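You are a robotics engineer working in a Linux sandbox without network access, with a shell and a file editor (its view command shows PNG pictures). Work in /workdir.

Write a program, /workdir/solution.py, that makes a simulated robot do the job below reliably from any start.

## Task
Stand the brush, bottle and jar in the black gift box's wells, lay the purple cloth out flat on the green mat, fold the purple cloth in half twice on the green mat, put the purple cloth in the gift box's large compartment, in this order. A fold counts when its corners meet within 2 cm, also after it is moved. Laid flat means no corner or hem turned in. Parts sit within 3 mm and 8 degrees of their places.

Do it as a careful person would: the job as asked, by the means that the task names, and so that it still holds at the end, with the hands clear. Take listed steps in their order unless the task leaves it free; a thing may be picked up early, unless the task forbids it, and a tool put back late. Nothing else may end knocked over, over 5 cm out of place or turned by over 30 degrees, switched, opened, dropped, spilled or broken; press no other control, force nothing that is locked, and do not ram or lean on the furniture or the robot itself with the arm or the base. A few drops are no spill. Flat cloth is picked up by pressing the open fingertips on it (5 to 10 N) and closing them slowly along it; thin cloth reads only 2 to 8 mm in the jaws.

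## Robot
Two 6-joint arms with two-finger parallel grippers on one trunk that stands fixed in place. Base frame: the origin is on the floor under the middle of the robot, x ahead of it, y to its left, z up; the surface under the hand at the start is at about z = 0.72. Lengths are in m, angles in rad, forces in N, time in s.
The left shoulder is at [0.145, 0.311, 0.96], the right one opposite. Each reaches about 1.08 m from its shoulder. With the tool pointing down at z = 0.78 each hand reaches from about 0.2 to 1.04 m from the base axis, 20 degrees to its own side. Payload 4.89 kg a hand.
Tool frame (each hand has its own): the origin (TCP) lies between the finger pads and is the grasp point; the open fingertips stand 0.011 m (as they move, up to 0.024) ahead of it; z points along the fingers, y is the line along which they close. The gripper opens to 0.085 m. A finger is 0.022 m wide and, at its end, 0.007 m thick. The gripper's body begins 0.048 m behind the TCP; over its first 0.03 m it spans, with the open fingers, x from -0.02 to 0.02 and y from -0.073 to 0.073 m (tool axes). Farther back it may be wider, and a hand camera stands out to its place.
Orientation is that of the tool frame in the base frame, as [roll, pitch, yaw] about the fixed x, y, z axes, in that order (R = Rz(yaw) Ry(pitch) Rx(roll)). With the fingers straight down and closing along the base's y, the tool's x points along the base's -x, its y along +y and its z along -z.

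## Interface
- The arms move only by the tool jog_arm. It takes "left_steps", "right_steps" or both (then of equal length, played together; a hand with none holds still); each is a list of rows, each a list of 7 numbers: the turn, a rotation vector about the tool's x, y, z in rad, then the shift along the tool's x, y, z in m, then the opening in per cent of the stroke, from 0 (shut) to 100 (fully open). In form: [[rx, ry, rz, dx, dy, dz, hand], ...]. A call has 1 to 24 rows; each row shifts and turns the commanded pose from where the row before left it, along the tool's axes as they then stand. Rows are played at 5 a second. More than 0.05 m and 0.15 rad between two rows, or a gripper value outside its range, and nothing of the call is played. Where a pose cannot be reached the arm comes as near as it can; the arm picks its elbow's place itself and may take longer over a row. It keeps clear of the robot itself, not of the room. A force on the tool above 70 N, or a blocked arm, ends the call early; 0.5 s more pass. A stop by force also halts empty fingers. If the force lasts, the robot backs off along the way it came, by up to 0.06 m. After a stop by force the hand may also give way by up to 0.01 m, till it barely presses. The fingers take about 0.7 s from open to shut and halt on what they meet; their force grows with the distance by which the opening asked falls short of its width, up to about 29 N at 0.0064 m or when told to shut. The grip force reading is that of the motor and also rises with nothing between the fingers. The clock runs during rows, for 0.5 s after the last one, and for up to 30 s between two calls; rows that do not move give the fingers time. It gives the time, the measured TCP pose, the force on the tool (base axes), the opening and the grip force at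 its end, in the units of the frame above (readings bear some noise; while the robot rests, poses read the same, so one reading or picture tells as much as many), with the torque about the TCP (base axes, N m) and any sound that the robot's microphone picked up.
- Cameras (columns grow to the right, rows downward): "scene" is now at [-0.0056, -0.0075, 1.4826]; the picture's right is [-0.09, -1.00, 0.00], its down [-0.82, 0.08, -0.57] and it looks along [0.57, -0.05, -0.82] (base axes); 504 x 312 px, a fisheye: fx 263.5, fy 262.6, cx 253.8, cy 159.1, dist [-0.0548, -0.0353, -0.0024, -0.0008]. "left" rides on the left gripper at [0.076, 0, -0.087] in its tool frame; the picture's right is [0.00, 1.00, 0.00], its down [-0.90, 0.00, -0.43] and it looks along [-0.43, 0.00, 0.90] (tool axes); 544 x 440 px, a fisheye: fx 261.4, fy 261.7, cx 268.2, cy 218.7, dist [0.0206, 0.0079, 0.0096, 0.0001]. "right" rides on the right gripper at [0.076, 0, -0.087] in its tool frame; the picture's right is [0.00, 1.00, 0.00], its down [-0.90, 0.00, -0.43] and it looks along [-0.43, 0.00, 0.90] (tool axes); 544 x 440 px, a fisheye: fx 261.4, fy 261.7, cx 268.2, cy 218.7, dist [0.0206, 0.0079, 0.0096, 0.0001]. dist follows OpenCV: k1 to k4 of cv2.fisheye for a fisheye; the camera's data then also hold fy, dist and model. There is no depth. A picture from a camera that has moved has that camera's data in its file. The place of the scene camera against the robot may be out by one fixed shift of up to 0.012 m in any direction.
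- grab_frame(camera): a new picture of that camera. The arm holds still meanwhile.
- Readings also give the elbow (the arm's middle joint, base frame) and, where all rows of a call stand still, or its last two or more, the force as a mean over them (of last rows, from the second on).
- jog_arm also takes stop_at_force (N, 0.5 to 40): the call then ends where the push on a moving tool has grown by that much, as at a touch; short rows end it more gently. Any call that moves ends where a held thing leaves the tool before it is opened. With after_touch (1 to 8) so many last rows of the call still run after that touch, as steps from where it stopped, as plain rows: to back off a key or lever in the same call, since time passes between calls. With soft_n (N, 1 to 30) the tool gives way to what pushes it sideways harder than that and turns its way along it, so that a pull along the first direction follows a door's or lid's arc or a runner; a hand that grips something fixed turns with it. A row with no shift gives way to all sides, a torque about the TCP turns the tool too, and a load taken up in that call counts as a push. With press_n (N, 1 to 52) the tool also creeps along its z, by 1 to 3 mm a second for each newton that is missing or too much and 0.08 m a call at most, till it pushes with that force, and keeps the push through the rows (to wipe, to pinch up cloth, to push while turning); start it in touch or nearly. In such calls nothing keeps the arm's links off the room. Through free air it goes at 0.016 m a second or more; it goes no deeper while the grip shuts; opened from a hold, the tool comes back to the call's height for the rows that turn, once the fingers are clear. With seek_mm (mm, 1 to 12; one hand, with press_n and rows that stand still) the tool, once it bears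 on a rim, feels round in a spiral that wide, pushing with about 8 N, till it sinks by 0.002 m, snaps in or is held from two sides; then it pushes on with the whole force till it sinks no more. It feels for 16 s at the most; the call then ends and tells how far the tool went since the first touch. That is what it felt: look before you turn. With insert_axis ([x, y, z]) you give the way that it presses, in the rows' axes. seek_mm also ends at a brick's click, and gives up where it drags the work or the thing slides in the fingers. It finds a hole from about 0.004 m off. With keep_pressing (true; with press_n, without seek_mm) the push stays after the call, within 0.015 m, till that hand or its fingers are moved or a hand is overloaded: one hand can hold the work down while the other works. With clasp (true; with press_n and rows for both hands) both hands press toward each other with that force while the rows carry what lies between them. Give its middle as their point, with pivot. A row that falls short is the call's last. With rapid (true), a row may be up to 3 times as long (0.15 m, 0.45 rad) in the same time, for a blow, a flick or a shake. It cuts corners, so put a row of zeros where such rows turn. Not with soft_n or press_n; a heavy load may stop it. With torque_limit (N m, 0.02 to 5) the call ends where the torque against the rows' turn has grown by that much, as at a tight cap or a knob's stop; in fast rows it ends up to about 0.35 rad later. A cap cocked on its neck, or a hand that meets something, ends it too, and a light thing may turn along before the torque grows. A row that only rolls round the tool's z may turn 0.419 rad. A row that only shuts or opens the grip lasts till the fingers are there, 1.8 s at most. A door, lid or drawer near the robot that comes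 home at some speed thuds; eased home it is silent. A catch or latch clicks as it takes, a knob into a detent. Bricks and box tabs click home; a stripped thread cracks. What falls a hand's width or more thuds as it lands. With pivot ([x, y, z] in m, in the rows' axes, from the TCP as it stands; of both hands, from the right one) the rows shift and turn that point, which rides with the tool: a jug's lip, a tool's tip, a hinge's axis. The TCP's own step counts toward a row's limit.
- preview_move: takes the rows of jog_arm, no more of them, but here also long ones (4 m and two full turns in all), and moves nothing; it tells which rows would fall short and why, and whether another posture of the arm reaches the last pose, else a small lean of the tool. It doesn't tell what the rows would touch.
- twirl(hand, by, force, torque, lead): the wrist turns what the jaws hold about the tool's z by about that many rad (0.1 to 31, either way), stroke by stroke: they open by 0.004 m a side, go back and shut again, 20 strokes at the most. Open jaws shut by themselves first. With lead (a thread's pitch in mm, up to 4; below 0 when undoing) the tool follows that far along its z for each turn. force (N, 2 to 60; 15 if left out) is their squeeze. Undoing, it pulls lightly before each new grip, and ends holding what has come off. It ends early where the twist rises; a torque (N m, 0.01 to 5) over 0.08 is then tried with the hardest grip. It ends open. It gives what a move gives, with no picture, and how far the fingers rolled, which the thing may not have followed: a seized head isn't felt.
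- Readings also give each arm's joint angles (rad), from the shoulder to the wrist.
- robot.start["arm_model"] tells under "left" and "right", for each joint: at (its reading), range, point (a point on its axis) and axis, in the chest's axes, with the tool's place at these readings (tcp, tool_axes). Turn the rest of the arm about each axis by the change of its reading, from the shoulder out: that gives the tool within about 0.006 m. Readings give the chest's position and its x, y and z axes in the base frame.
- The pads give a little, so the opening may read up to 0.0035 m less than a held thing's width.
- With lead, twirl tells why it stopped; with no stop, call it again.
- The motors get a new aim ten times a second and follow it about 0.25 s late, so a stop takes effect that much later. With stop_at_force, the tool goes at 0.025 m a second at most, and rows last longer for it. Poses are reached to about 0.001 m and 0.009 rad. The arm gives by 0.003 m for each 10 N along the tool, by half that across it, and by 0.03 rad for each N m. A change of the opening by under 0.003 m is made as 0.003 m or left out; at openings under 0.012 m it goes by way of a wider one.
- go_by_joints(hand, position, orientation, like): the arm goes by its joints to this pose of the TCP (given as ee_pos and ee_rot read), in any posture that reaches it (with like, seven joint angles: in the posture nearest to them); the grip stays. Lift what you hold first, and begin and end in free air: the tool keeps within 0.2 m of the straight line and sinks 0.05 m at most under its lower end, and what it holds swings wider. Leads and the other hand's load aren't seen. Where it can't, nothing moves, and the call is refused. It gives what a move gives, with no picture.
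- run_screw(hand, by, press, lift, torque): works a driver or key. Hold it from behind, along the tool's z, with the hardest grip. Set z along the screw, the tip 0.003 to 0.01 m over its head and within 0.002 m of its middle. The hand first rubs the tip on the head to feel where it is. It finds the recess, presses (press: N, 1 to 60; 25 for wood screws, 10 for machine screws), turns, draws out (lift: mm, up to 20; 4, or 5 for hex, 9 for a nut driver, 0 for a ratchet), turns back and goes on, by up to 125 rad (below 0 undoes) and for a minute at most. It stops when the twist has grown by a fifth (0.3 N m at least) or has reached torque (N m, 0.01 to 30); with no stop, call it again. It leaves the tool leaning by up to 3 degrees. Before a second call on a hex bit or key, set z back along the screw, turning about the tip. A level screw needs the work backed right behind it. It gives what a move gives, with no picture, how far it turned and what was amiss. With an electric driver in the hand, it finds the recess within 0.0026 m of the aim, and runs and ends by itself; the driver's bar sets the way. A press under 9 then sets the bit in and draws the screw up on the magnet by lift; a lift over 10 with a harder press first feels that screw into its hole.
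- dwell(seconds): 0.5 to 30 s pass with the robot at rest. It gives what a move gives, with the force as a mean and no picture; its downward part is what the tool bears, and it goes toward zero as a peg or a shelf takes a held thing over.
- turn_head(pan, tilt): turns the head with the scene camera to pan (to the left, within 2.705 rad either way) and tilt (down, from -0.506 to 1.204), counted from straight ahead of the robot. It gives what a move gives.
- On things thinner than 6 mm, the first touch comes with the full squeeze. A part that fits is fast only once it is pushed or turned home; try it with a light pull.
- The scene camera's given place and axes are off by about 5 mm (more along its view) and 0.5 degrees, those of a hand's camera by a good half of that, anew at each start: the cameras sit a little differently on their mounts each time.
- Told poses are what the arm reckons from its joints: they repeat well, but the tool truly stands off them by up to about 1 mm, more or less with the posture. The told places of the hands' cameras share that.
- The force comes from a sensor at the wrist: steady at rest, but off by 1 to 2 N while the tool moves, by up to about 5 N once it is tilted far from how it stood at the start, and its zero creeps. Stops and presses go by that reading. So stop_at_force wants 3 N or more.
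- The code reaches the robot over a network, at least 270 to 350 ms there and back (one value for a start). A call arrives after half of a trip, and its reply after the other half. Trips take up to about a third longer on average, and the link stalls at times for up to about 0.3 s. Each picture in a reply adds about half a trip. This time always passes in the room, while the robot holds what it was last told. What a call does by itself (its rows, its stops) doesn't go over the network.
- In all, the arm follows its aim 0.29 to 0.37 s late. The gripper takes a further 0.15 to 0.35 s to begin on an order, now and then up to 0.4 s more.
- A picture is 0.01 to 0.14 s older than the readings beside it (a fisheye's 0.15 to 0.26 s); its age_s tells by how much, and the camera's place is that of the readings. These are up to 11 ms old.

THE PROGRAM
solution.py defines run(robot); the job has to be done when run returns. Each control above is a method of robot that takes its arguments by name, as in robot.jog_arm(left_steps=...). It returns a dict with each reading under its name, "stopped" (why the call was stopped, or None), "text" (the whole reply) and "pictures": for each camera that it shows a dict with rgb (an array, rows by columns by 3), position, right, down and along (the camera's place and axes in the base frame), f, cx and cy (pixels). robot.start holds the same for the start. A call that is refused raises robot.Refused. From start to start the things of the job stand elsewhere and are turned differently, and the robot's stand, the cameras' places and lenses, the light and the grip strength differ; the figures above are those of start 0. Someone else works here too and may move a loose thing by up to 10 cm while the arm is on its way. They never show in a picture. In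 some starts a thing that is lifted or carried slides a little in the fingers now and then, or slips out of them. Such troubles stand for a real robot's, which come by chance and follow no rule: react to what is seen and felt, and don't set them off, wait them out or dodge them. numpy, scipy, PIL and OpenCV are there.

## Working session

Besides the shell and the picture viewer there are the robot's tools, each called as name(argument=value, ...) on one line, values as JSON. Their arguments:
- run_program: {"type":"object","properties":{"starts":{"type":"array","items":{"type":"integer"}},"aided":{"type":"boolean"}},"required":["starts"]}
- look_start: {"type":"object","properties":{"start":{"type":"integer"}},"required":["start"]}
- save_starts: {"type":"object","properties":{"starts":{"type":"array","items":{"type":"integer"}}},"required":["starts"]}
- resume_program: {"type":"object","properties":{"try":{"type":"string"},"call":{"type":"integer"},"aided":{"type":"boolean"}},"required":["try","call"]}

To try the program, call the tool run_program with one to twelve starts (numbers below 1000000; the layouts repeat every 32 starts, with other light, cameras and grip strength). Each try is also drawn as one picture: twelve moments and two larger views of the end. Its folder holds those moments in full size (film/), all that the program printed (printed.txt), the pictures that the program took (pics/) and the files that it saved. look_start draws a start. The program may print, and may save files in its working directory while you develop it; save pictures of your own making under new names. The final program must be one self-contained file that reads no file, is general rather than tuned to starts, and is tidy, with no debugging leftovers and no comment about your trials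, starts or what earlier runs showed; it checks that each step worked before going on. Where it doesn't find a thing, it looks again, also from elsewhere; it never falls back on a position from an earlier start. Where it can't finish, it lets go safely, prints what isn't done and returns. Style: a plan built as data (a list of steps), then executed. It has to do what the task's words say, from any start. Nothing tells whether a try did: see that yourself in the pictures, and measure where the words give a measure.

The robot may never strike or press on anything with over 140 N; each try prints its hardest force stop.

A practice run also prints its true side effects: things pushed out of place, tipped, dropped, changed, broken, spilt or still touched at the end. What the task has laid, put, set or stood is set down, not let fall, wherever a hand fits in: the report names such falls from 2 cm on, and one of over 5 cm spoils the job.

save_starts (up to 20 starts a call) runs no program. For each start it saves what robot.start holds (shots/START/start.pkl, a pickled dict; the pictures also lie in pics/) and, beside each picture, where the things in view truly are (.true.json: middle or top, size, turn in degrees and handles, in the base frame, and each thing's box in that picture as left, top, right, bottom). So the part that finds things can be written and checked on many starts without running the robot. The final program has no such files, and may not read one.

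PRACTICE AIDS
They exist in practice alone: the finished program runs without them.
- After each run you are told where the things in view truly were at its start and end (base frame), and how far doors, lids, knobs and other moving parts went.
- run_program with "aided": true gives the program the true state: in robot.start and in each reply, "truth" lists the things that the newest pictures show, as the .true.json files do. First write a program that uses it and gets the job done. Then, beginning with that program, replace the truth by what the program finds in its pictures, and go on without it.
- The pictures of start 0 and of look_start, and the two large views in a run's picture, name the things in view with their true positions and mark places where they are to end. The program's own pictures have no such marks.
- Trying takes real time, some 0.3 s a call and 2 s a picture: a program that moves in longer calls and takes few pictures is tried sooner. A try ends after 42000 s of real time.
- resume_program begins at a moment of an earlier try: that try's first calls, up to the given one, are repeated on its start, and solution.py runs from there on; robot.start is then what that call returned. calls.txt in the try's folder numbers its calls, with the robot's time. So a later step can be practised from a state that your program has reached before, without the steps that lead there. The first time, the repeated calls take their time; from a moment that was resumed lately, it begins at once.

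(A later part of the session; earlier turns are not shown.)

run_program(starts=[0,4,6,8,9,13,16,19,20,21,25,31], aided=true)

```text
start 0: the program ran to its end; ended at 669 s after 254 calls; force stops 0; side effects: none; picture: runs/016_start0/film.png
truly, at the start (base frame, m): black gift box middle [0.73, 0.13, 0.743], turned 90.0 degrees; velvet brush middle [0.896, -0.034, 0.742], turned 61.0 degrees; cleaner bottle middle [0.88, 0.171, 0.766], turned -15.0 degrees; purple cloth middle [0.537, -0.596, 0.741], its own corners [[0.641, -0.587, 0.721], [0.548, -0.605, 0.721], [0.419, -0.675, 0.73], [0.581, -0.542, 0.73]], 18% lying open; green mat top [0.76, -0.26, 0.72], turned 90.0 degrees; gift box's large compartment top [0.73, 0.085, 0.732], turned 90.0 degrees; paperback book middle [0.528, 0.63, 0.93], turned 90.0 degrees; paperback book middle [0.533, 0.632, 0.906], turned 94.0 degrees; paperback book middle [0.528, 0.627, 0.879], turned 91.0 degrees; paperback book middle [0.528, 0.628, 0.852], turned 91.0 degrees; orange t-shirt middle [0.459, 0.352, 0.752], its own corners (two of the hem, then the upper outer ends) [[0.455, 0.431, 0.721], [0.463, 0.359, 0.721], [0.361, 0.303, 0.721], [0.536, 0.407, 0.721]], the middle of its top edge [0.437, 0.268, 0.725], 20% lying open
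truly, at the end (base frame, m): black gift box middle [0.73, 0.131, 0.743], turned 90.0 degrees; velvet brush middle [0.896, -0.034, 0.742], turned 61.0 degrees; cleaner bottle middle [0.88, 0.171, 0.766], turned -15.0 degrees; stylus gel jar middle [0.912, 0.237, 0.74], turned 135.0 degrees; purple cloth middle [0.64, -0.289, 0.729], its own corners [[0.659, -0.44, 0.721], [0.639, -0.385, 0.733], [0.576, -0.163, 0.724], [0.592, -0.226, 0.721]], 36% lying open; green mat top [0.76, -0.26, 0.72], turned 90.0 degrees; gift box's large compartment top [0.73, 0.086, 0.732], turned 90.0 degrees; care set board middle [0.785, 0.13, 0.724], turned 90.0 degrees

start 4: the program ran to its end; ended at 551 s after 228 calls; force stops 0; side effects: none; picture: runs/016_start4/film.png
truly, at the start (base frame, m): black gift box middle [0.513, -0.368, 0.743], turned -93.0 degrees; velvet brush middle [0.376, -0.25, 0.743], turned -173.0 degrees; cleaner bottle middle [0.329, -0.432, 0.766], turned 108.0 degrees; stylus gel jar middle [0.341, -0.353, 0.74], turned 72.0 degrees; purple cloth middle [0.636, 0.308, 0.742], its own corners [[0.543, 0.268, 0.721], [0.634, 0.323, 0.721], [0.65, 0.391, 0.722], [0.638, 0.231, 0.721]], 21% lying open; green mat top [0.44, 0.01, 0.72], turned -90.0 degrees; gift box's large compartment top [0.515, -0.323, 0.732], turned -93.0 degrees; care set board middle [0.458, -0.366, 0.724], turned -93.0 degrees; orange t-shirt middle [0.741, -0.602, 0.752], its own corners (two of the hem, then the upper outer ends) [[0.745, -0.681, 0.721], [0.737, -0.609, 0.721], [0.839, -0.553, 0.721], [0.664, -0.657, 0.721]], the middle of its top edge [0.763, -0.518, 0.725], 20% lying open
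truly, at the end (base frame, m): black gift box middle [0.513, -0.368, 0.743], turned -93.0 degrees; velvet brush middle [0.376, -0.25, 0.743], turned -173.0 degrees; cleaner bottle middle [0.329, -0.432, 0.766], turned 108.0 degrees; stylus gel jar middle [0.341, -0.353, 0.74], turned 72.0 degrees; purple cloth middle [0.515, -0.325, 0.744], its own corners [[0.551, -0.304, 0.733], [0.578, -0.261, 0.744], [0.595, -0.26, 0.733], [0.567, -0.249, 0.74]], 25% lying open; green mat top [0.44, 0.01, 0.72], turned -90.0 degrees; gift box's large compartment top [0.515, -0.323, 0.732], turned -93.0 degrees; care set board middle [0.458, -0.366, 0.724], turned -93.0 degrees; orange t-shirt middle [0.741, -0.602, 0.752], its own corners (two of the hem, then the upper outer ends) [[0.745, -0.681, 0.721], [0.737, -0.609, 0.721], [0.839, -0.553, 0.721], [0.664, -0.657, 0.721]], the middle of its top edge [0.763, -0.518, 0.725], 20% lying open
truly, parts that move: white carton left bottom flap turns from 90 (shut) to 0 (open) degrees: 0 at the start, 0 to 0 on the way, 0 at the end; white carton front bottom flap turns from 90 (shut) to 0 (open) degrees: 0 at the start, 0 to 0 on the way, 0 at the end; white carton back bottom flap turns from 90 (shut) to 0 (open) degrees: 0 at the start, 0 to 0 on the way, 0 at the end

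start 6: the program ran to its end; ended at 683 s after 268 calls; force stops 0; side effects: none; picture: runs/016_start6/film.png
truly, at the start (base frame, m): black gift box middle [0.563, -0.51, 0.743], turned 175.0 degrees; velvet brush middle [0.354, -0.377, 0.743], turned -169.0 degrees; cleaner bottle middle [0.32, -0.554, 0.766], turned 84.0 degrees; stylus gel jar middle [0.283, -0.6, 0.74], turned -83.0 degrees; purple cloth middle [0.705, 0.205, 0.742], its own corners [[0.595, 0.204, 0.725], [0.707, 0.201, 0.721], [0.806, 0.305, 0.722], [0.644, 0.17, 0.751]], 20% lying open; green mat top [0.44, -0.09, 0.72], turned -90.0 degrees; gift box's large compartment top [0.608, -0.515, 0.732], turned 175.0 degrees; paperback book middle [0.671, -0.98, 0.93], turned -90.0 degrees; paperback book middle [0.667, -0.982, 0.906], turned -86.0 degrees
truly, at the end (base frame, m): black gift box middle [0.563, -0.51, 0.743], turned 175.0 degrees; velvet brush middle [0.354, -0.377, 0.743], turned -169.0 degrees; cleaner bottle middle [0.32, -0.554, 0.766], turned 84.0 degrees; stylus gel jar middle [0.283, -0.6, 0.74], turned -83.0 degrees; purple cloth middle [0.37, 0.052, 0.728], its own corners [[0.467, 0.177, 0.721], [0.3, 0.097, 0.726], [0.342, -0.123, 0.722], [0.319, 0.057, 0.721]], 40% lying open; green mat top [0.44, -0.09, 0.72], turned -90.0 degrees; gift box's large compartment top [0.608, -0.515, 0.732], turned 175.0 degrees; white carton left bottom flap middle [0.298, -0.12, 0.428], turned to 0.0 degrees (shut 90.0, open 0.0); white carton front bottom flap middle [0.294, -0.155, 0.422], turned to 0.0 degrees (shut 90.0, open 0.0); white carton back bottom flap middle [0.294, -0.305, 0.431], turned to 0.0 degrees (shut 90.0, open 0.0); care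 set board middle [0.412, -0.515, 0.724], turned -92.0 degrees
truly, parts that move: white carton left bottom flap turns from 90 (shut) to 0 (open) degrees: 0 at the start, 0 to 0 on the way, 0 at the end; white carton front bottom flap turns from 90 (shut) to 0 (open) degrees: 0 at the start, 0 to 0 on the way, 0 at the end; white carton back bottom flap turns from 90 (shut) to 0 (open) degrees: 0 at the start, 0 to 0 on the way, 0 at the end

start 8: the program ran to its end; ended at 677 s after 270 calls; force stops 0; side effects: none; picture: runs/016_start8/film.png
truly, at the start (base frame, m): black gift box middle [0.733, 0.214, 0.743], turned 86.0 degrees; velvet brush middle [0.896, 0.095, 0.743], turned -147.0 degrees; cleaner bottle middle [0.894, 0.18, 0.766], turned -3.0 degrees; stylus gel jar middle [0.899, 0.253, 0.74], turned -101.0 degrees; purple cloth middle [0.455, -0.531, 0.737], its own corners [[0.56, -0.538, 0.766], [0.45, -0.533, 0.721], [0.385, -0.631, 0.721], [0.499, -0.439, 0.721]], 24% lying open; green mat top [0.76, -0.21, 0.72], turned 90.0 degrees; gift box's large compartment top [0.73, 0.169, 0.732], turned 86.0 degrees; paperback book middle [0.528, 0.68, 0.93], turned 90.0 degrees; paperback book middle [0.533, 0.682, 0.906], turned 94.0 degrees; paperback book middle [0.528, 0.677, 0.879], turned 91.0 degrees; paperback book middle [0.528, 0.678, 0.852], turned 91.0 degrees; orange t-shirt middle [0.459, 0.402, 0.752], its own corners (two of the hem, then the upper outer ends) [[0.455, 0.481, 0.721], [0.463, 0.409, 0.721], [0.361, 0.353, 0.721], [0.536, 0.457, 0.721]], the middle of its top edge [0.437, 0.318, 0.725], 20% lying open
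truly, at the end (base frame, m): black gift box middle [0.733, 0.214, 0.743], turned 86.0 degrees; velvet brush middle [0.896, 0.095, 0.743], turned -147.0 degrees; cleaner bottle middle [0.894, 0.18, 0.766], turned -3.0 degrees; stylus gel jar middle [0.899, 0.253, 0.74], turned -101.0 degrees; purple cloth middle [0.738, -0.168, 0.724], its own corners [[0.596, -0.309, 0.724], [0.622, -0.029, 0.721], [0.858, -0.101, 0.733], [0.882, -0.299, 0.723]], 86% lying open; green mat top [0.76, -0.21, 0.72], turned 90.0 degrees; gift box's large compartment top [0.73, 0.169, 0.732], turned 86.0 degrees; care set board middle [0.788, 0.21, 0.724], turned 86.0 degrees

start 9: the program ran to its end; ended at 657 s after 249 calls; force stops 0; side effects: none; picture: runs/016_start9/film.png
truly, at the start (base frame, m): black gift box middle [0.562, -0.319, 0.743], turned 156.0 degrees; velvet brush middle [0.337, -0.239, 0.743], turned -16.0 degrees; cleaner bottle middle [0.335, -0.392, 0.766], turned -95.0 degrees; stylus gel jar middle [0.329, -0.471, 0.74], turned -95.0 degrees; purple cloth middle [0.7, 0.307, 0.743], its own corners [[0.605, 0.272, 0.721], [0.705, 0.296, 0.721], [0.753, 0.392, 0.725], [0.719, 0.233, 0.721]], 18% lying open; green mat top [0.44, 0.01, 0.72], turned -90.0 degrees; gift box's large compartment top [0.604, -0.337, 0.732], turned 156.0 degrees; orange t-shirt middle [0.741, -0.602, 0.752], its own corners (two of the hem, then the upper outer ends) [[0.745, -0.681, 0.721], [0.737, -0.609, 0.721], [0.839, -0.553, 0.721], [0.664, -0.657, 0.721]], the middle of its top edge [0.763, -0.518, 0.725], 20% lying open; care set board middle [0.456, -0.357, 0.724], turned -95.0 degrees
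truly, at the end (base frame, m): black gift box middle [0.562, -0.319, 0.743], turned 156.0 degrees; velvet brush middle [0.337, -0.239, 0.743], turned -16.0 degrees; purple cloth middle [0.61, 0.124, 0.725], its own corners [[0.523, 0.288, 0.721], [0.633, 0.203, 0.757], [0.662, -0.014, 0.723], [0.483, 0.001, 0.721]], 60% lying open; green mat top [0.44, 0.01, 0.72], turned -90.0 degrees; gift box's large compartment top [0.604, -0.337, 0.732], turned 156.0 degrees; care set board middle [0.456, -0.357, 0.724], turned -95.0 degrees
truly, parts that move: white carton left bottom flap turns from 90 (shut) to 0 (open) degrees: 0 at the start, 0 to 0 on the way, 0 at the end; white carton back bottom flap turns from 90 (shut) to 0 (open) degrees: 0 at the start, 0 to 0 on the way, 0 at the end

start 13: the program ran to its end; ended at 654 s after 271 calls; force stops 0; side effects: none; picture: runs/016_start13/film.png
truly, at the start (base frame, m): black gift box middle [0.537, -0.314, 0.743], turned 160.0 degrees; velvet brush middle [0.337, -0.295, 0.743], turned -2.0 degrees; cleaner bottle middle [0.332, -0.415, 0.766], turned -92.0 degrees; stylus gel jar middle [0.367, -0.489, 0.74], turned -63.0 degrees; purple cloth middle [0.73, 0.31, 0.741], its own corners [[0.623, 0.308, 0.726], [0.736, 0.311, 0.721], [0.825, 0.399, 0.724], [0.692, 0.253, 0.721]], 19% lying open; green mat top [0.44, 0.01, 0.72], turned -90.0 degrees; gift box's large compartment top [0.579, -0.329, 0.732], turned 160.0 degrees; care set board middle [0.452, -0.374, 0.724], turned -92.0 degrees; orange t-shirt middle [0.741, -0.602, 0.752], its own corners (two of the hem, then the upper outer ends) [[0.745, -0.681, 0.721], [0.737, -0.609, 0.721], [0.839, -0.553, 0.721], [0.664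, -0.657, 0.721]], the middle of its top edge [0.763, -0.518, 0.725], 20% lying open
truly, at the end (base frame, m): black gift box middle [0.537, -0.314, 0.743], turned 160.0 degrees; velvet brush middle [0.337, -0.295, 0.743], turned -2.0 degrees; cleaner bottle middle [0.332, -0.415, 0.766], turned -92.0 degrees; stylus gel jar middle [0.367, -0.489, 0.74], turned -63.0 degrees; purple cloth middle [0.582, -0.326, 0.738], its own corners [[0.667, -0.273, 0.733], [0.667, -0.272, 0.735], [0.676, -0.299, 0.735], [0.669, -0.297, 0.733]], 27% lying open; green mat top [0.44, 0.01, 0.72], turned -90.0 degrees; gift box's large compartment top [0.579, -0.329, 0.732], turned 160.0 degrees; care set board middle [0.452, -0.374, 0.724], turned -92.0 degrees; orange t-shirt middle [0.741, -0.602, 0.752], its own corners (two of the hem, then the upper outer ends) [[0.745, -0.681, 0.721], [0.737, -0.609, 0.721], [0.839, -0.553, 0.721], [0.664, -0.657, 0.721]], the middle of its top edge [0.763, -0.518, 0.725], 20% lying open
truly, parts that move: white carton left bottom flap turns from 90 (shut) to 0 (open) degrees: 0 at the start, 0 to 0 on the way, 0 at the end; white carton front bottom flap turns from 90 (shut) to 0 (open) degrees: 0 at the start, 0 to 0 on the way, 0 at the end; white carton back bottom flap turns from 90 (shut) to 0 (open) degrees: 0 at the start, 0 to 0 on the way, 0 at the end

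start 16: the program ran to its end; ended at 683 s after 268 calls; force stops 0; side effects: none; picture: runs/016_start16/film.png
truly, at the start (base frame, m): black gift box middle [0.723, -0.01, 0.743], turned 82.0 degrees; velvet brush middle [0.87, -0.178, 0.743], turned -118.0 degrees; cleaner bottle middle [0.918, 0.026, 0.766], turned 174.0 degrees; stylus gel jar middle [0.91, 0.099, 0.74], turned 37.0 degrees; purple cloth middle [0.451, -0.755, 0.737], its own corners [[0.579, -0.744, 0.722], [0.472, -0.747, 0.721], [0.356, -0.854, 0.721], [0.448, -0.664, 0.721]], 30% lying open; green mat top [0.76, -0.41, 0.72], turned 90.0 degrees; gift box's large compartment top [0.717, -0.054, 0.732], turned 82.0 degrees; paperback book middle [0.528, 0.48, 0.93], turned 90.0 degrees; paperback book middle [0.533, 0.482, 0.906], turned 94.0 degrees; paperback book middle [0.528, 0.477, 0.879], turned 91.0 degrees; paperback book middle [0.528, 0.478, 0.852], turned 91.0 degrees; orange t-shirt middle [0.459, 0.202, 0.752], its own corners (two of the hem, then the upper outer ends) [[0.455, 0.281, 0.721], [0.463, 0.209, 0.721], [0.361, 0.153, 0.721], [0.536, 0.257, 0.721]], the middle of its top edge [0.437, 0.118, 0.725], 20% lying open
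truly, at the end (base frame, m): black gift box middle [0.723, -0.01, 0.743], turned 82.0 degrees; velvet brush middle [0.876, -0.17, 0.743], turned -120.0 degrees; cleaner bottle middle [0.918, 0.026, 0.766], turned 174.0 degrees; stylus gel jar middle [0.91, 0.099, 0.74], turned 37.0 degrees; purple cloth middle [0.733, -0.36, 0.722], its own corners [[0.592, -0.222, 0.721], [0.867, -0.219, 0.723], [0.875, -0.51, 0.723], [0.612, -0.475, 0.737]], 95% lying open; green mat top [0.76, -0.41, 0.72], turned 90.0 degrees; gift box's large compartment top [0.717, -0.054, 0.732], turned 82.0 degrees; care set board middle [0.778, -0.018, 0.724], turned 82.0 degrees

start 19: the program ran to its end; ended at 691 s after 281 calls; force stops 0; side effects: none; picture: runs/016_start19/film.png
truly, at the start (base frame, m): black gift box middle [0.73, -0.039, 0.743], turned 92.0 degrees; velvet brush middle [0.917, -0.118, 0.743], turned -169.0 degrees; cleaner bottle middle [0.937, 0.0, 0.766], turned 154.0 degrees; stylus gel jar middle [0.9, 0.094, 0.74], turned -51.0 degrees; purple cloth middle [0.58, -0.675, 0.74], its own corners [[0.721, -0.648, 0.727], [0.583, -0.673, 0.721], [0.52, -0.789, 0.721], [0.568, -0.591, 0.721]], 29% lying open; green mat top [0.81, -0.36, 0.72], turned 90.0 degrees; gift box's large compartment top [0.731, -0.084, 0.732], turned 92.0 degrees; paperback book middle [0.578, 0.53, 0.93], turned 90.0 degrees; paperback book middle [0.583, 0.532, 0.906], turned 94.0 degrees; paperback book middle [0.578, 0.527, 0.879], turned 91.0 degrees; paperback book middle [0.578, 0.528, 0.852], turned 91.0 degrees; orange t-shirt middle [0.509, 0.252, 0.752], its own corners (two of the hem, then the upper outer ends) [[0.505, 0.331, 0.721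], [0.513, 0.259, 0.721], [0.411, 0.203, 0.721], [0.586, 0.307, 0.721]], the middle of its top edge [0.487, 0.168, 0.725], 20% lying open
truly, at the end (base frame, m): black gift box middle [0.73, -0.039, 0.743], turned 92.0 degrees; velvet brush middle [0.917, -0.118, 0.743], turned -169.0 degrees; cleaner bottle middle [0.937, 0.0, 0.766], turned 154.0 degrees; stylus gel jar middle [0.9, 0.094, 0.74], turned -51.0 degrees; purple cloth middle [0.796, -0.334, 0.722], its own corners [[0.941, -0.48, 0.721], [0.65, -0.479, 0.725], [0.653, -0.186, 0.725], [0.939, -0.194, 0.724]], 98% lying open; green mat top [0.81, -0.36, 0.72], turned 90.0 degrees; gift box's large compartment top [0.731, -0.084, 0.732], turned 92.0 degrees; paperback book middle [0.578, 0.53, 0.93], turned 90.0 degrees; paperback book middle [0.583, 0.532, 0.906], turned 94.0 degrees; paperback book middle [0.578, 0.527, 0.879], turned 91.0 degrees; paperback book middle [0.578, 0.528, 0.852], turned 91.0 degrees

start 20: the program ran to its end; ended at 643 s after 256 calls; force stops 0; side effects: none; picture: runs/016_start20/film.png
truly, at the start (base frame, m): black gift box middle [0.675, 0.063, 0.743], turned 89.0 degrees; velvet brush middle [0.913, 0.026, 0.741], turned 73.0 degrees; cleaner bottle middle [0.871, 0.209, 0.766], turned 126.0 degrees; stylus gel jar middle [0.811, 0.245, 0.74], turned 2.0 degrees; purple cloth middle [0.501, -0.531, 0.743], its own corners [[0.612, -0.538, 0.726], [0.498, -0.522, 0.721], [0.406, -0.61, 0.722], [0.539, -0.47, 0.721]], 19% lying open; green mat top [0.76, -0.21, 0.72], turned 90.0 degrees; gift box's large compartment top [0.674, 0.018, 0.732], turned 89.0 degrees; care set board middle [0.762, 0.168, 0.724], turned 99.0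 degrees; orange t-shirt middle [0.459, 0.402, 0.752], its own corners (two of the hem, then the upper outer ends) [[0.455, 0.481, 0.721], [0.463, 0.409, 0.721], [0.361, 0.353, 0.721], [0.536, 0.457, 0.721]], the middle of its top edge [0.437, 0.318, 0.725], 20% lying open
truly, at the end (base frame, m): black gift box middle [0.675, 0.063, 0.743], turned 89.0 degrees; velvet brush middle [0.913, 0.026, 0.741], turned 73.0 degrees; cleaner bottle middle [0.871, 0.209, 0.766], turned 126.0 degrees; stylus gel jar middle [0.811, 0.245, 0.74], turned 2.0 degrees; purple cloth middle [0.745, -0.246, 0.723], its own corners [[0.601, -0.102, 0.722], [0.617, -0.379, 0.738], [0.872, -0.395, 0.721], [0.868, -0.126, 0.722]], 93% lying open; green mat top [0.76, -0.21, 0.72], turned 90.0 degrees; gift box's large compartment top [0.674, 0.018, 0.732], turned 89.0 degrees; care set board middle [0.762, 0.168, 0.724], turned 99.0 degrees

start 21: the program ran to its end; ended at 533 s after 217 calls; force stops 0; side effects: none; picture: runs/016_start21/film.png
truly, at the start (base frame, m): black gift box middle [0.48, -0.365, 0.743], turned -84.0 degrees; velvet brush middle [0.29, -0.248, 0.743], turned -155.0 degrees; cleaner bottle middle [0.34, -0.412, 0.766], turned 31.0 degrees; stylus gel jar middle [0.326, -0.35, 0.74], turned -129.0 degrees; purple cloth middle [0.67, 0.315, 0.74], its own corners [[0.574, 0.264, 0.721], [0.659, 0.326, 0.721], [0.751, 0.434, 0.725], [0.684, 0.228, 0.721]], 23% lying open; green mat top [0.44, 0.01, 0.72], turned -90.0 degrees; gift box's large compartment top [0.476, -0.321, 0.732], turned -84.0 degrees; care set board middle [0.426, -0.371, 0.724], turned -84.0 degrees; orange t-shirt middle [0.74, -0.602, 0.752],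 its own corners (two of the hem, then the upper outer ends) [[0.745, -0.681, 0.721], [0.737, -0.609, 0.721], [0.839, -0.553, 0.721], [0.664, -0.657, 0.721]], the middle of its top edge [0.763, -0.519, 0.725], 20% lying open
truly, at the end (base frame, m): black gift box middle [0.48, -0.365, 0.743], turned -84.0 degrees; velvet brush middle [0.29, -0.248, 0.743], turned -155.0 degrees; cleaner bottle middle [0.34, -0.412, 0.766], turned 31.0 degrees; stylus gel jar middle [0.326, -0.35, 0.74], turned -129.0 degrees; purple cloth middle [0.478, -0.32, 0.738], its own corners [[0.555, -0.26, 0.733], [0.541, -0.24, 0.734], [0.537, -0.242, 0.733], [0.513, -0.271, 0.733]], 28% lying open; green mat top [0.44, 0.01, 0.72], turned -90.0 degrees; gift box's large compartment top [0.476, -0.321, 0.732], turned -84.0 degrees; care set board middle [0.426, -0.371, 0.724], turned -84.0 degrees
truly, parts that move: white carton left bottom flap turns from 90 (shut) to 0 (open) degrees: 0 at the start, 0 to 0 on the way, 0 at the end; white carton front bottom flap turns from 90 (shut) to 0 (open) degrees: 0 at the start, 0 to 0 on the way, 0 at the end; white carton back bottom flap turns from 90 (shut) to 0 (open) degrees: 0 at the start, 0 to 0 on the way, 0 at the end

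start 25: the program ran to its end; ended at 715 s after 270 calls; force stops 0; side effects: none; picture: runs/016_start25/film.png
truly, at the start (base frame, m): black gift box middle [0.492, -0.672, 0.743], turned 102.0 degrees; velvet brush middle [0.357, -0.424, 0.743], turned -135.0 degrees; cleaner bottle middle [0.308, -0.692, 0.766], turned 123.0 degrees; stylus gel jar middle [0.33, -0.549, 0.74], turned 147.0 degrees; purple cloth middle [0.672, 0.102, 0.74], its own corners [[0.561, 0.078, 0.721], [0.658, 0.106, 0.721], [0.776, 0.203, 0.721], [0.645, 0.035, 0.743]], 21% lying open; green mat top [0.44, -0.19, 0.72], turned -90.0 degrees; gift box's large compartment top [0.501, -0.716, 0.732], turned 102.0 degrees; care set board middle [0.44, -0.572, 0.724], turned -92.0 degrees
truly, at the end (base frame, m): black gift box middle [0.492, -0.672, 0.743], turned 102.0 degrees; velvet brush middle [0.357, -0.424, 0.743], turned -135.0 degrees; cleaner bottle middle [0.308, -0.692, 0.766], turned 123.0 degrees; stylus gel jar middle [0.33, -0.549, 0.74], turned 147.0 degrees; purple cloth middle [0.619, -0.016, 0.728], its own corners [[0.536, -0.059, 0.725], [0.684, -0.145, 0.732], [0.461, -0.013, 0.722], [0.678, 0.172, 0.721]], 51% lying open; green mat top [0.44, -0.19, 0.72], turned -90.0 degrees; gift box's large compartment top [0.501, -0.716, 0.732], turned 102.0 degrees
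truly, parts that move: white carton left bottom flap turns from 90 (shut) to 0 (open) degrees: 0 at the start, 0 to 0 on the way, 0 at the end; white carton front bottom flap turns from 90 (shut) to 0 (open) degrees: 0 at the start, 0 to 0 on the way, 0 at the end; white carton back bottom flap turns from 90 (shut) to 0 (open) degrees: 0 at the start, 0 to 0 on the way, 0 at the end

start 31: the program ran to its end; ended at 607 s after 239 calls; force stops 0; side effects: none; picture: runs/016_start31/film.png
truly, at the start (base frame, m): black gift box middle [0.901, -0.123, 0.743], turned -118.0 degrees; velvet brush middle [0.649, -0.219, 0.742], turned 34.0 degrees; cleaner bottle middle [0.752, -0.344, 0.766], turned -13.0 degrees; stylus gel jar middle [0.849, -0.429, 0.74], turned -45.0 degrees; purple cloth middle [0.527, 0.383, 0.739], its own corners [[0.468, 0.293, 0.721], [0.519, 0.368, 0.721], [0.529, 0.518, 0.721], [0.539, 0.314, 0.745]], 19% lying open; green mat top [0.587, 0.035, 0.72], turned -45.0 degrees; gift box's large compartment top [0.922, -0.083, 0.732], turned -118.0 degrees
truly, at the end (base frame, m): black gift box middle [0.901, -0.123, 0.743], turned -118.0 degrees; velvet brush middle [0.649, -0.219, 0.742], turned 34.0 degrees; purple cloth middle [0.923, -0.08, 0.741], its own corners [[1.007, -0.04, 0.733], [0.963, -0.083, 0.733], [1.024, -0.054, 0.733], [1.004, -0.029, 0.733]], 27% lying open; green mat top [0.587, 0.035, 0.72], turned -45.0 degrees; gift box's large compartment top [0.922, -0.083, 0.732], turned -118.0 degrees; care set board middle [0.845, -0.258, 0.724], turned -45.0 degrees; orange t-shirt middle [1.232, -0.185, 0.752], its own corners (two of the hem, then the upper outer ends) [[1.291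, -0.237, 0.721], [1.234, -0.192, 0.721], [1.267, -0.08, 0.721], [1.217, -0.278, 0.721]], the middle of its top edge [1.189, -0.11, 0.725], 20% lying open
truly, parts that move: white carton left bottom flap turns from 90 (shut) to 0 (open) degrees: 0 at the start, 0 to 0 on the way, 0 at the end; white carton back bottom flap turns from 90 (shut) to 0 (open) degrees: 0 at the start, 0 to 0 on the way, 0 at the end
```

```bash
cd /workdir; for s in 0 4 6 8 9 13 16 19 20 21 25 31; do if grep -q pinched1 runs/016_start$s/log.txt; then echo "== $s $(grep -m1 -o "'iron': [0-9]*" runs/016_start$s/log.txt) $(grep -m1 -o "'fold1': ([^)]*)" runs/016_start$s/log.txt)"; awk '/rough/{r=$0} /ironed|pinched1/&&r{print r; r=""} /ironed|pinched|hanging|carried|fold1 v|FOLD|fold2 pinch|turn pinch|stow pinch|off lead|fold2 v/' runs/016_start$s/log.txt | cut -c1-150 | sed 's/  */ /g; s/, /,/g'; fi; done
```

```text
== 0 'iron': 0 'fold1': (0.02, 0.05, 7, 0.0)
 309.8 rough v 31 open 0.97 top 12 sides [284 286 284 288] [[-159,188,3],[125,179,1],[130,-107,1],[-154,-100,5]]
 339.9 pinched1 v 34 [0.0025,0.0025] [[-126,149,-12],[120,139,-13],[130,-150,-13],[-124,-143,-11]]
 342.8 hanging1 v 35 [0.0025,0.0025] [[-6,146,-131],[-2,133,-124],[16,-151,-133],[5,-141,-127]]
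 350.1 carried1 v 36 [0.0025,0.0025] [[-129,147,-6],[-121,140,-7],[-127,-154,-8],[-129,-144,-2]]
 365.7 fold1 v 38 open 0.5 top 19 sides [ 11 293 12 290] [[-159,189,2],[-150,182,2],[-155,-111,1],[-157,-101,7]]
 365.7 FOLDED1 [(11,[-9,7,0]),(12,[-2,10,6])]
 389.4 fold2 pinch 0.0 0.055 6
 389.4 pinched2 v 40 [0.0027] [[104,70,-42],[98,62,-43],[-125,66,-43],[-102,66,-39]]
 389.4 FOLDED1 [(10,[6,8,1]),(23,[23,0,4])]
 392.1 hanging2 v 41 [0.0027] [[13,68,-120],[10,55,-115],[-32,53,-149],[-24,54,-120]]
 398.9 carried2 v 42 [0.0032] [[-99,78,-13],[-110,62,-13],[-140,72,-13],[-114,69,-4]]
 413.2 fold2 v 44 open 0.28 top 40 sides [19 32 28 20] [[-170,4,1],[-154,-7,1],[-165,-37,1],[-161,-11,10]]
 413.2 FOLDED2 41 [[17,8,1],[6,-8,1],[-24,2,1],[2,-1,10]]
 430.3 stow pinch (-0.006,0.05,9,0.12,1)
 430.3 pinched3 v 46 [0.0032] [[-84,71,-39],[-93,54,-39],[-124,62,-39],[-96,59,-30]]
 436.5 hanging3 v 47 [0.0032] [[17,68,-112],[11,55,-100],[4,66,-133],[-8,61,-100]]
 461.5 off lead/left [-6. -0.]
 461.5 FOLDED2 67 [[4,13,13],[26,-29,16],[-28,11,13],[-2,4,26]]
== 4 'iron': 4 'fold1': (0.03, 0.06, 7, 0.45)
 356.8 rough v 34 open 0.97 top 9 sides [288 289 293 290] [[162,160,7],[154,-128,1],[-135,-130,1],[-128,163,6]]
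 409.2 ironed v 35 open 0.97 top 9 sides [290 291 291 294] [[138,136,6],[127,-154,1],[-164,-155,1],[-156,136,9]]
 435.9 pinched1 v 38 [0.0027,0.0023] [[-116,147,-8],[-112,-148,-13],[114,-154,-13],[114,139,-7]]
 438.5 hanging1 v 39 [0.0027,0.0023] [[-18,146,-117],[-25,-140,-113],[2,-151,-118],[9,139,-117]]
 445.3 carried1 v 40 [0.0027,0.0023] [[-115,148,-14],[-114,-145,-17],[-111,-152,-17],[-109,143,-18]]
 460.2 fold1 v 42 open 0.5 top 19 sides [292 8 295 9] [[120,134,5],[111,-158,2],[107,-165,2],[113,130,1]]
 460.2 FOLDED1 [(9,[-7,4,4]),(8,[-4,7,0])]
 481.7 fold2 pinch 0.0 0.055 12
 481.7 pinched2 v 44 [0.0031] [[103,80,-39],[-90,83,-43],[-98,80,-43],[100,73,-43]]
 481.7 FOLDED1 [(9,[3,7,4]),(9,[8,3,0])]
 484.2 hanging2 v 45 [0.0031] [[21,79,-112],[-52,47,-107],[-33,70,-107],[13,54,-122]]
 490.7 carried2 v 46 [0.0031] [[-93,86,-22],[-113,77,-17],[-102,92,-21],[-116,60,-20]]
 505.4 fold2 v 48 open 0.26 top 36 sides [22 18 36 36] [[133,-48,1],[124,-68,5],[139,-58,1],[106,-71,3]]
 505.4 FOLDED2 36 [[13,7,1],[-7,-1,5],[3,13,1],[-10,-19,3]]
 524.2 stow pinch (-0.006,0.055,9,0.12,0)
 524.2 pinched3 v 50 [0.007] [[-86,78,-37],[-97,64,-32],[-97,83,-37],[-109,50,-34]]
 531.0 hanging3 v 51 [0.007] [[37,38,-123],[-38,56,-105],[-8,74,-115],[1,42,-129]]
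 550.2 off lead/left [-1. 1.]
 550.2 FOLDED2 62 [[36,-20,13],[-8,5,24],[-9,22,13],[-19,-7,20]]
== 8 'iron': 0 'fold1': (0.035, 0.05, 6, 0.0)
 296.8 rough v 31 open 0.96 top 14 sides [279 281 259 288] [[-146,-124,1],[132,-104,10],[98,175,1],[-161,164,1]]
 330.0 pinched1 v 34 [0.0029,0.002] [[-120,-145,-13],[125,-134,-4],[112,153,-13],[-112,148,-13]]
 332.6 hanging1 v 35 [0.0029,0.002] [[1,-146,-127],[14,-130,-127],[-8,151,-105],[-48,131,-106]]
 339.3 carried1 v 36 [0.0029,0.002] [[-129,-141,-6],[-125,-128,-9],[-89,160,-7],[-114,153,-9]]
 354.0 fold1 v 38 open 0.5 top 27 sides [ 13 292 30 291] [[-150,-118,4],[-148,-105,1],[-126,186,4],[-153,173,1]]
 354.0 FOLDED1 [(13,[-3,-13,3]),(30,[-28,-12,-3])]
 370.1 fold2 pinch 0.0 0.055 3
 370.1 pinched2 v 40 [0.0032] [[-116,75,-42],[-111,71,-44],[118,49,-40],[100,75,-44]]
 370.1 FOLDED1 [(7,[-5,4,2]),(31,[-17,26,-4])]
 372.5 hanging2 v 41 [0.0032] [[-44,52,-123],[8,57,-134],[20,43,-136],[11,57,-125]]
 379.5 carried2 v 42 [0.0032] [[-122,86,-10],[-125,70,-13],[-120,52,-13],[-102,71,-11]]
 393.0 fold2 v 44 open 0.28 top 40 sides [15 19 26 26] [[-169,-27,3],[-154,-29,1],[-136,-24,1],[-154,-6,3]]
 393.0 FOLDED2 33 [[-6,16,3],[-8,1,1],[-2,-17,1],[15,1,3]]
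 413.1 stow pinch (-0.006,0.055,9,0.12,0)
 413.1 pinched3 v 46 [0.0032] [[-106,76,-35],[-106,61,-37],[-103,44,-37],[-87,63,-37]]
 419.1 hanging3 v 47 [0.0032] [[-17,66,-118],[-4,47,-120],[1,47,-119],[2,58,-111]]
 438.1 off lead/left [ 3. -1.]
 438.1 FOLDED2 26 [[-4,14,15],[-7,-3,13],[-2,-12,13],[14,1,14]]
== 13 'iron': 9 'fold1': (0.02, 0.05, 10, 0.45)
 468.6 rough v 41 open 0.95 top 20 sides [280 279 281 270] [[-130,146,3],[-120,-134,4],[159,-123,1],[140,157,8]]
 518.5 ironed v 42 open 0.99 top 8 sides [293 291 286 293] [[-158,166,3],[-149,-127,5],[142,-120,1],[135,166,8]]
 544.7 pinched1 v 45 [0.0023,0.0023] [[129,153,-9],[131,-140,-7],[-126,-148,-11],[-130,142,-4]]
 547.3 hanging1 v 46 [0.0023,0.0023] [[2,151,-133],[5,-142,-133],[0,-145,-131],[-10,142,-133]]
 554.0 carried1 v 47 [0.0023,0.0023] [[-125,154,-18],[-128,-144,-18],[-128,-145,-15],[-130,144,-9]]
 569.5 fold1 v 49 open 0.51 top 15 sides [296 3 289 13] [[128,178,1],[143,-118,1],[143,-119,4],[133,170,10]]
 569.5 FOLDED1 [(13,[5,8,-9]),(3,[0,1,-3])]
 589.4 fold2 pinch 0.0 0.055 12
 589.4 pinched2 v 51 [0.0072] [[120,67,-44],[-111,75,-44],[-112,74,-41],[101,74,-35]]
 589.4 FOLDED1 [(22,[19,-7,-9]),(3,[1,1,-3])]
 591.8 hanging2 v 52 [0.0072] [[4,60,-140],[-13,56,-137],[-29,62,-121],[7,70,-116]]
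 598.1 carried2 v 53 [0.0072] [[-130,66,-21],[-131,67,-19],[-117,82,-16],[-98,76,-21]]
 612.3 fold2 v 55 open 0.27 top 24 sides [ 2 20 20 33] [[137,-44,1],[138,-45,2],[152,-31,5],[146,-12,1]]
 612.3 FOLDED2 34 [[-11,-7,1],[-12,-6,2],[2,9,5],[21,3,1]]
 629.1 stow pinch (-0.006,0.05,9,0.12,1)
 629.1 pinched3 v 57 [0.0032] [[-120,56,-37],[-121,57,-36],[-102,71,-36],[-89,68,-38]]
 635.1 hanging3 v 58 [0.0032] [[18,55,-136],[-5,61,-131],[3,70,-113],[30,52,-120]]
 653.5 off lead/left [-5. 3.]
 653.5 FOLDED2 28 [[-11,-7,13],[-11,-7,15],[11,11,15],[11,3,13]]
== 21 'iron': 0 'fold1': (0.035, 0.05, 6, 0.0)
 389.0 rough v 38 open 0.96 top 11 sides [283 285 280 289] [[147,-136,1],[-136,-136,4],[-133,149,3],[147,153,6]]
 421.4 pinched1 v 41 [0.0021,0.0097] [[-119,-148,-13],[122,-151,-10],[128,139,-11],[-112,141,-8]]
 424.0 hanging1 v 42 [0.0021,0.0097] [[-5,-142,-120],[6,-144,-128],[1,140,-129],[-2,144,-111]]
 430.8 carried1 v 43 [0.0021,0.0097] [[-126,-145,-8],[-120,-150,-8],[-129,142,-6],[-115,143,-1]]
 445.6 fold1 v 45 open 0.5 top 19 sides [ 8 292 16 288] [[147,-136,1],[141,-141,1],[155,151,1],[141,152,8]]
 445.6 FOLDED1 [(8,[-6,5,0]),(16,[14,1,7])]
 466.4 fold2 pinch 0.0 0.055 12
 466.4 pinched2 v 47 [0.0028] [[-100,72,-44],[-113,67,-43],[113,60,-43],[106,47,-36]]
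 466.4 FOLDED1 [(14,[13,5,-1]),(16,[-7,-13,7])]
 468.9 hanging2 v 48 [0.0028] [[-7,66,-117],[-13,54,-139],[17,54,-136],[20,35,-124]]
 475.2 carried2 v 49 [0.0028] [[-116,75,-12],[-134,62,-12],[-129,49,-12],[-116,36,-12]]
 490.0 fold2 v 51 open 0.28 top 27 sides [21 14 18 38] [[156,-51,1],[143,-68,1],[130,-63,1],[118,-49,1]]
 490.0 FOLDED2 38 [[8,19,1],[-10,7,1],[-6,-6,1],[8,-19,1]]
 507.5 stow pinch (-0.006,0.05,9,0.12,1)
 507.5 pinched3 v 53 [0.0028] [[-88,83,-38],[-109,73,-38],[-107,61,-38],[-96,46,-38]]
 513.5 hanging3 v 54 [0.0028] [[-17,72,-108],[-25,64,-126],[9,62,-126],[17,46,-116]]
 532.6 off lead/left [-1. 2.]
 532.6 FOLDED2 43 [[9,18,13],[-13,6,14],[-11,2,13],[15,-25,13]]
== 31 'iron': 9 'fold1': (0.03, 0.06, 7, 0.45)
 406.4 rough v 35 open 0.95 top 14 sides [283 282 282 282] [[-135,103,9],[148,115,2],[159,-166,1],[-123,-180,2]]
 463.4 ironed v 36 open 0.99 top 12 sides [290 292 294 293] [[-170,112,7],[120,116,4],[133,-175,1],[-161,-181,4]]
 490.0 pinched1 v 39 [0.0027,0.0027] [[113,142,-7],[-119,129,-11],[-111,-162,-13],[112,-152,-10]]
 492.8 hanging1 v 40 [0.0027,0.0027] [[19,138,-112],[-29,116,-114],[-24,-168,-102],[-1,-144,-117]]
 500.0 carried1 v 41 [0.0027,0.0027] [[-99,143,-16],[-124,120,-14],[-108,-167,-18],[-103,-148,-17]]
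 515.0 fold1 v 43 open 0.52 top 24 sides [ 33 288 20 291] [[90,112,3],[115,91,4],[112,-197,1],[105,-178,2]]
 515.0 FOLDED1 [(33,[25,22,-1]),(20,[6,19,1])]
 533.2 fold2 pinch 0.0 0.055 3
 533.2 pinched2 v 45 [0.0027] [[122,47,-44],[99,73,-43],[-117,80,-44],[-108,69,-44]]
 533.2 FOLDED1 [(35,[24,-26,-1]),(14,[9,-11,0])]
 535.8 hanging2 v 46 [0.0027] [[12,57,-133],[26,74,-109],[6,83,-116],[-4,54,-134]]
 542.7 carried2 v 47 [0.0027] [[-117,60,-21],[-93,72,-21],[-117,86,-21],[-133,57,-21]]
 558.9 fold2 v 49 open 0.28 top 26 sides [28 30 31 16] [[100,-103,1],[115,-79,1],[127,-107,1],[98,-119,1]]
 558.9 FOLDED2 43 [[-2,-9,1],[23,4,1],[-4,17,1],[-17,-11,1]]
 578.6 stow pinch (-0.006,0.045,12,0.18,1)
 578.6 pinched3 v 51 [0.0027] [[-105,56,-36],[-84,70,-37],[-108,80,-37],[-121,51,-37]]
 587.2 hanging3 v 52 [0.0027] [[20,59,-120],[53,25,-115],[11,62,-114],[2,60,-125]]
 606.0 off lead/left [-6. 1.]
 606.0 FOLDED2 68 [[-14,1,13],[45,-17,13],[-9,23,13],[-22,-7,13]]
```

```bash
cd /workdir; FLOW=1 python dev/grid.py 016 285 'ironed|fold1|pinched2|hanging2|carried2|fold2|stowed' 0,4,13,21,31,8
```

```text
(1995, 1710)
```

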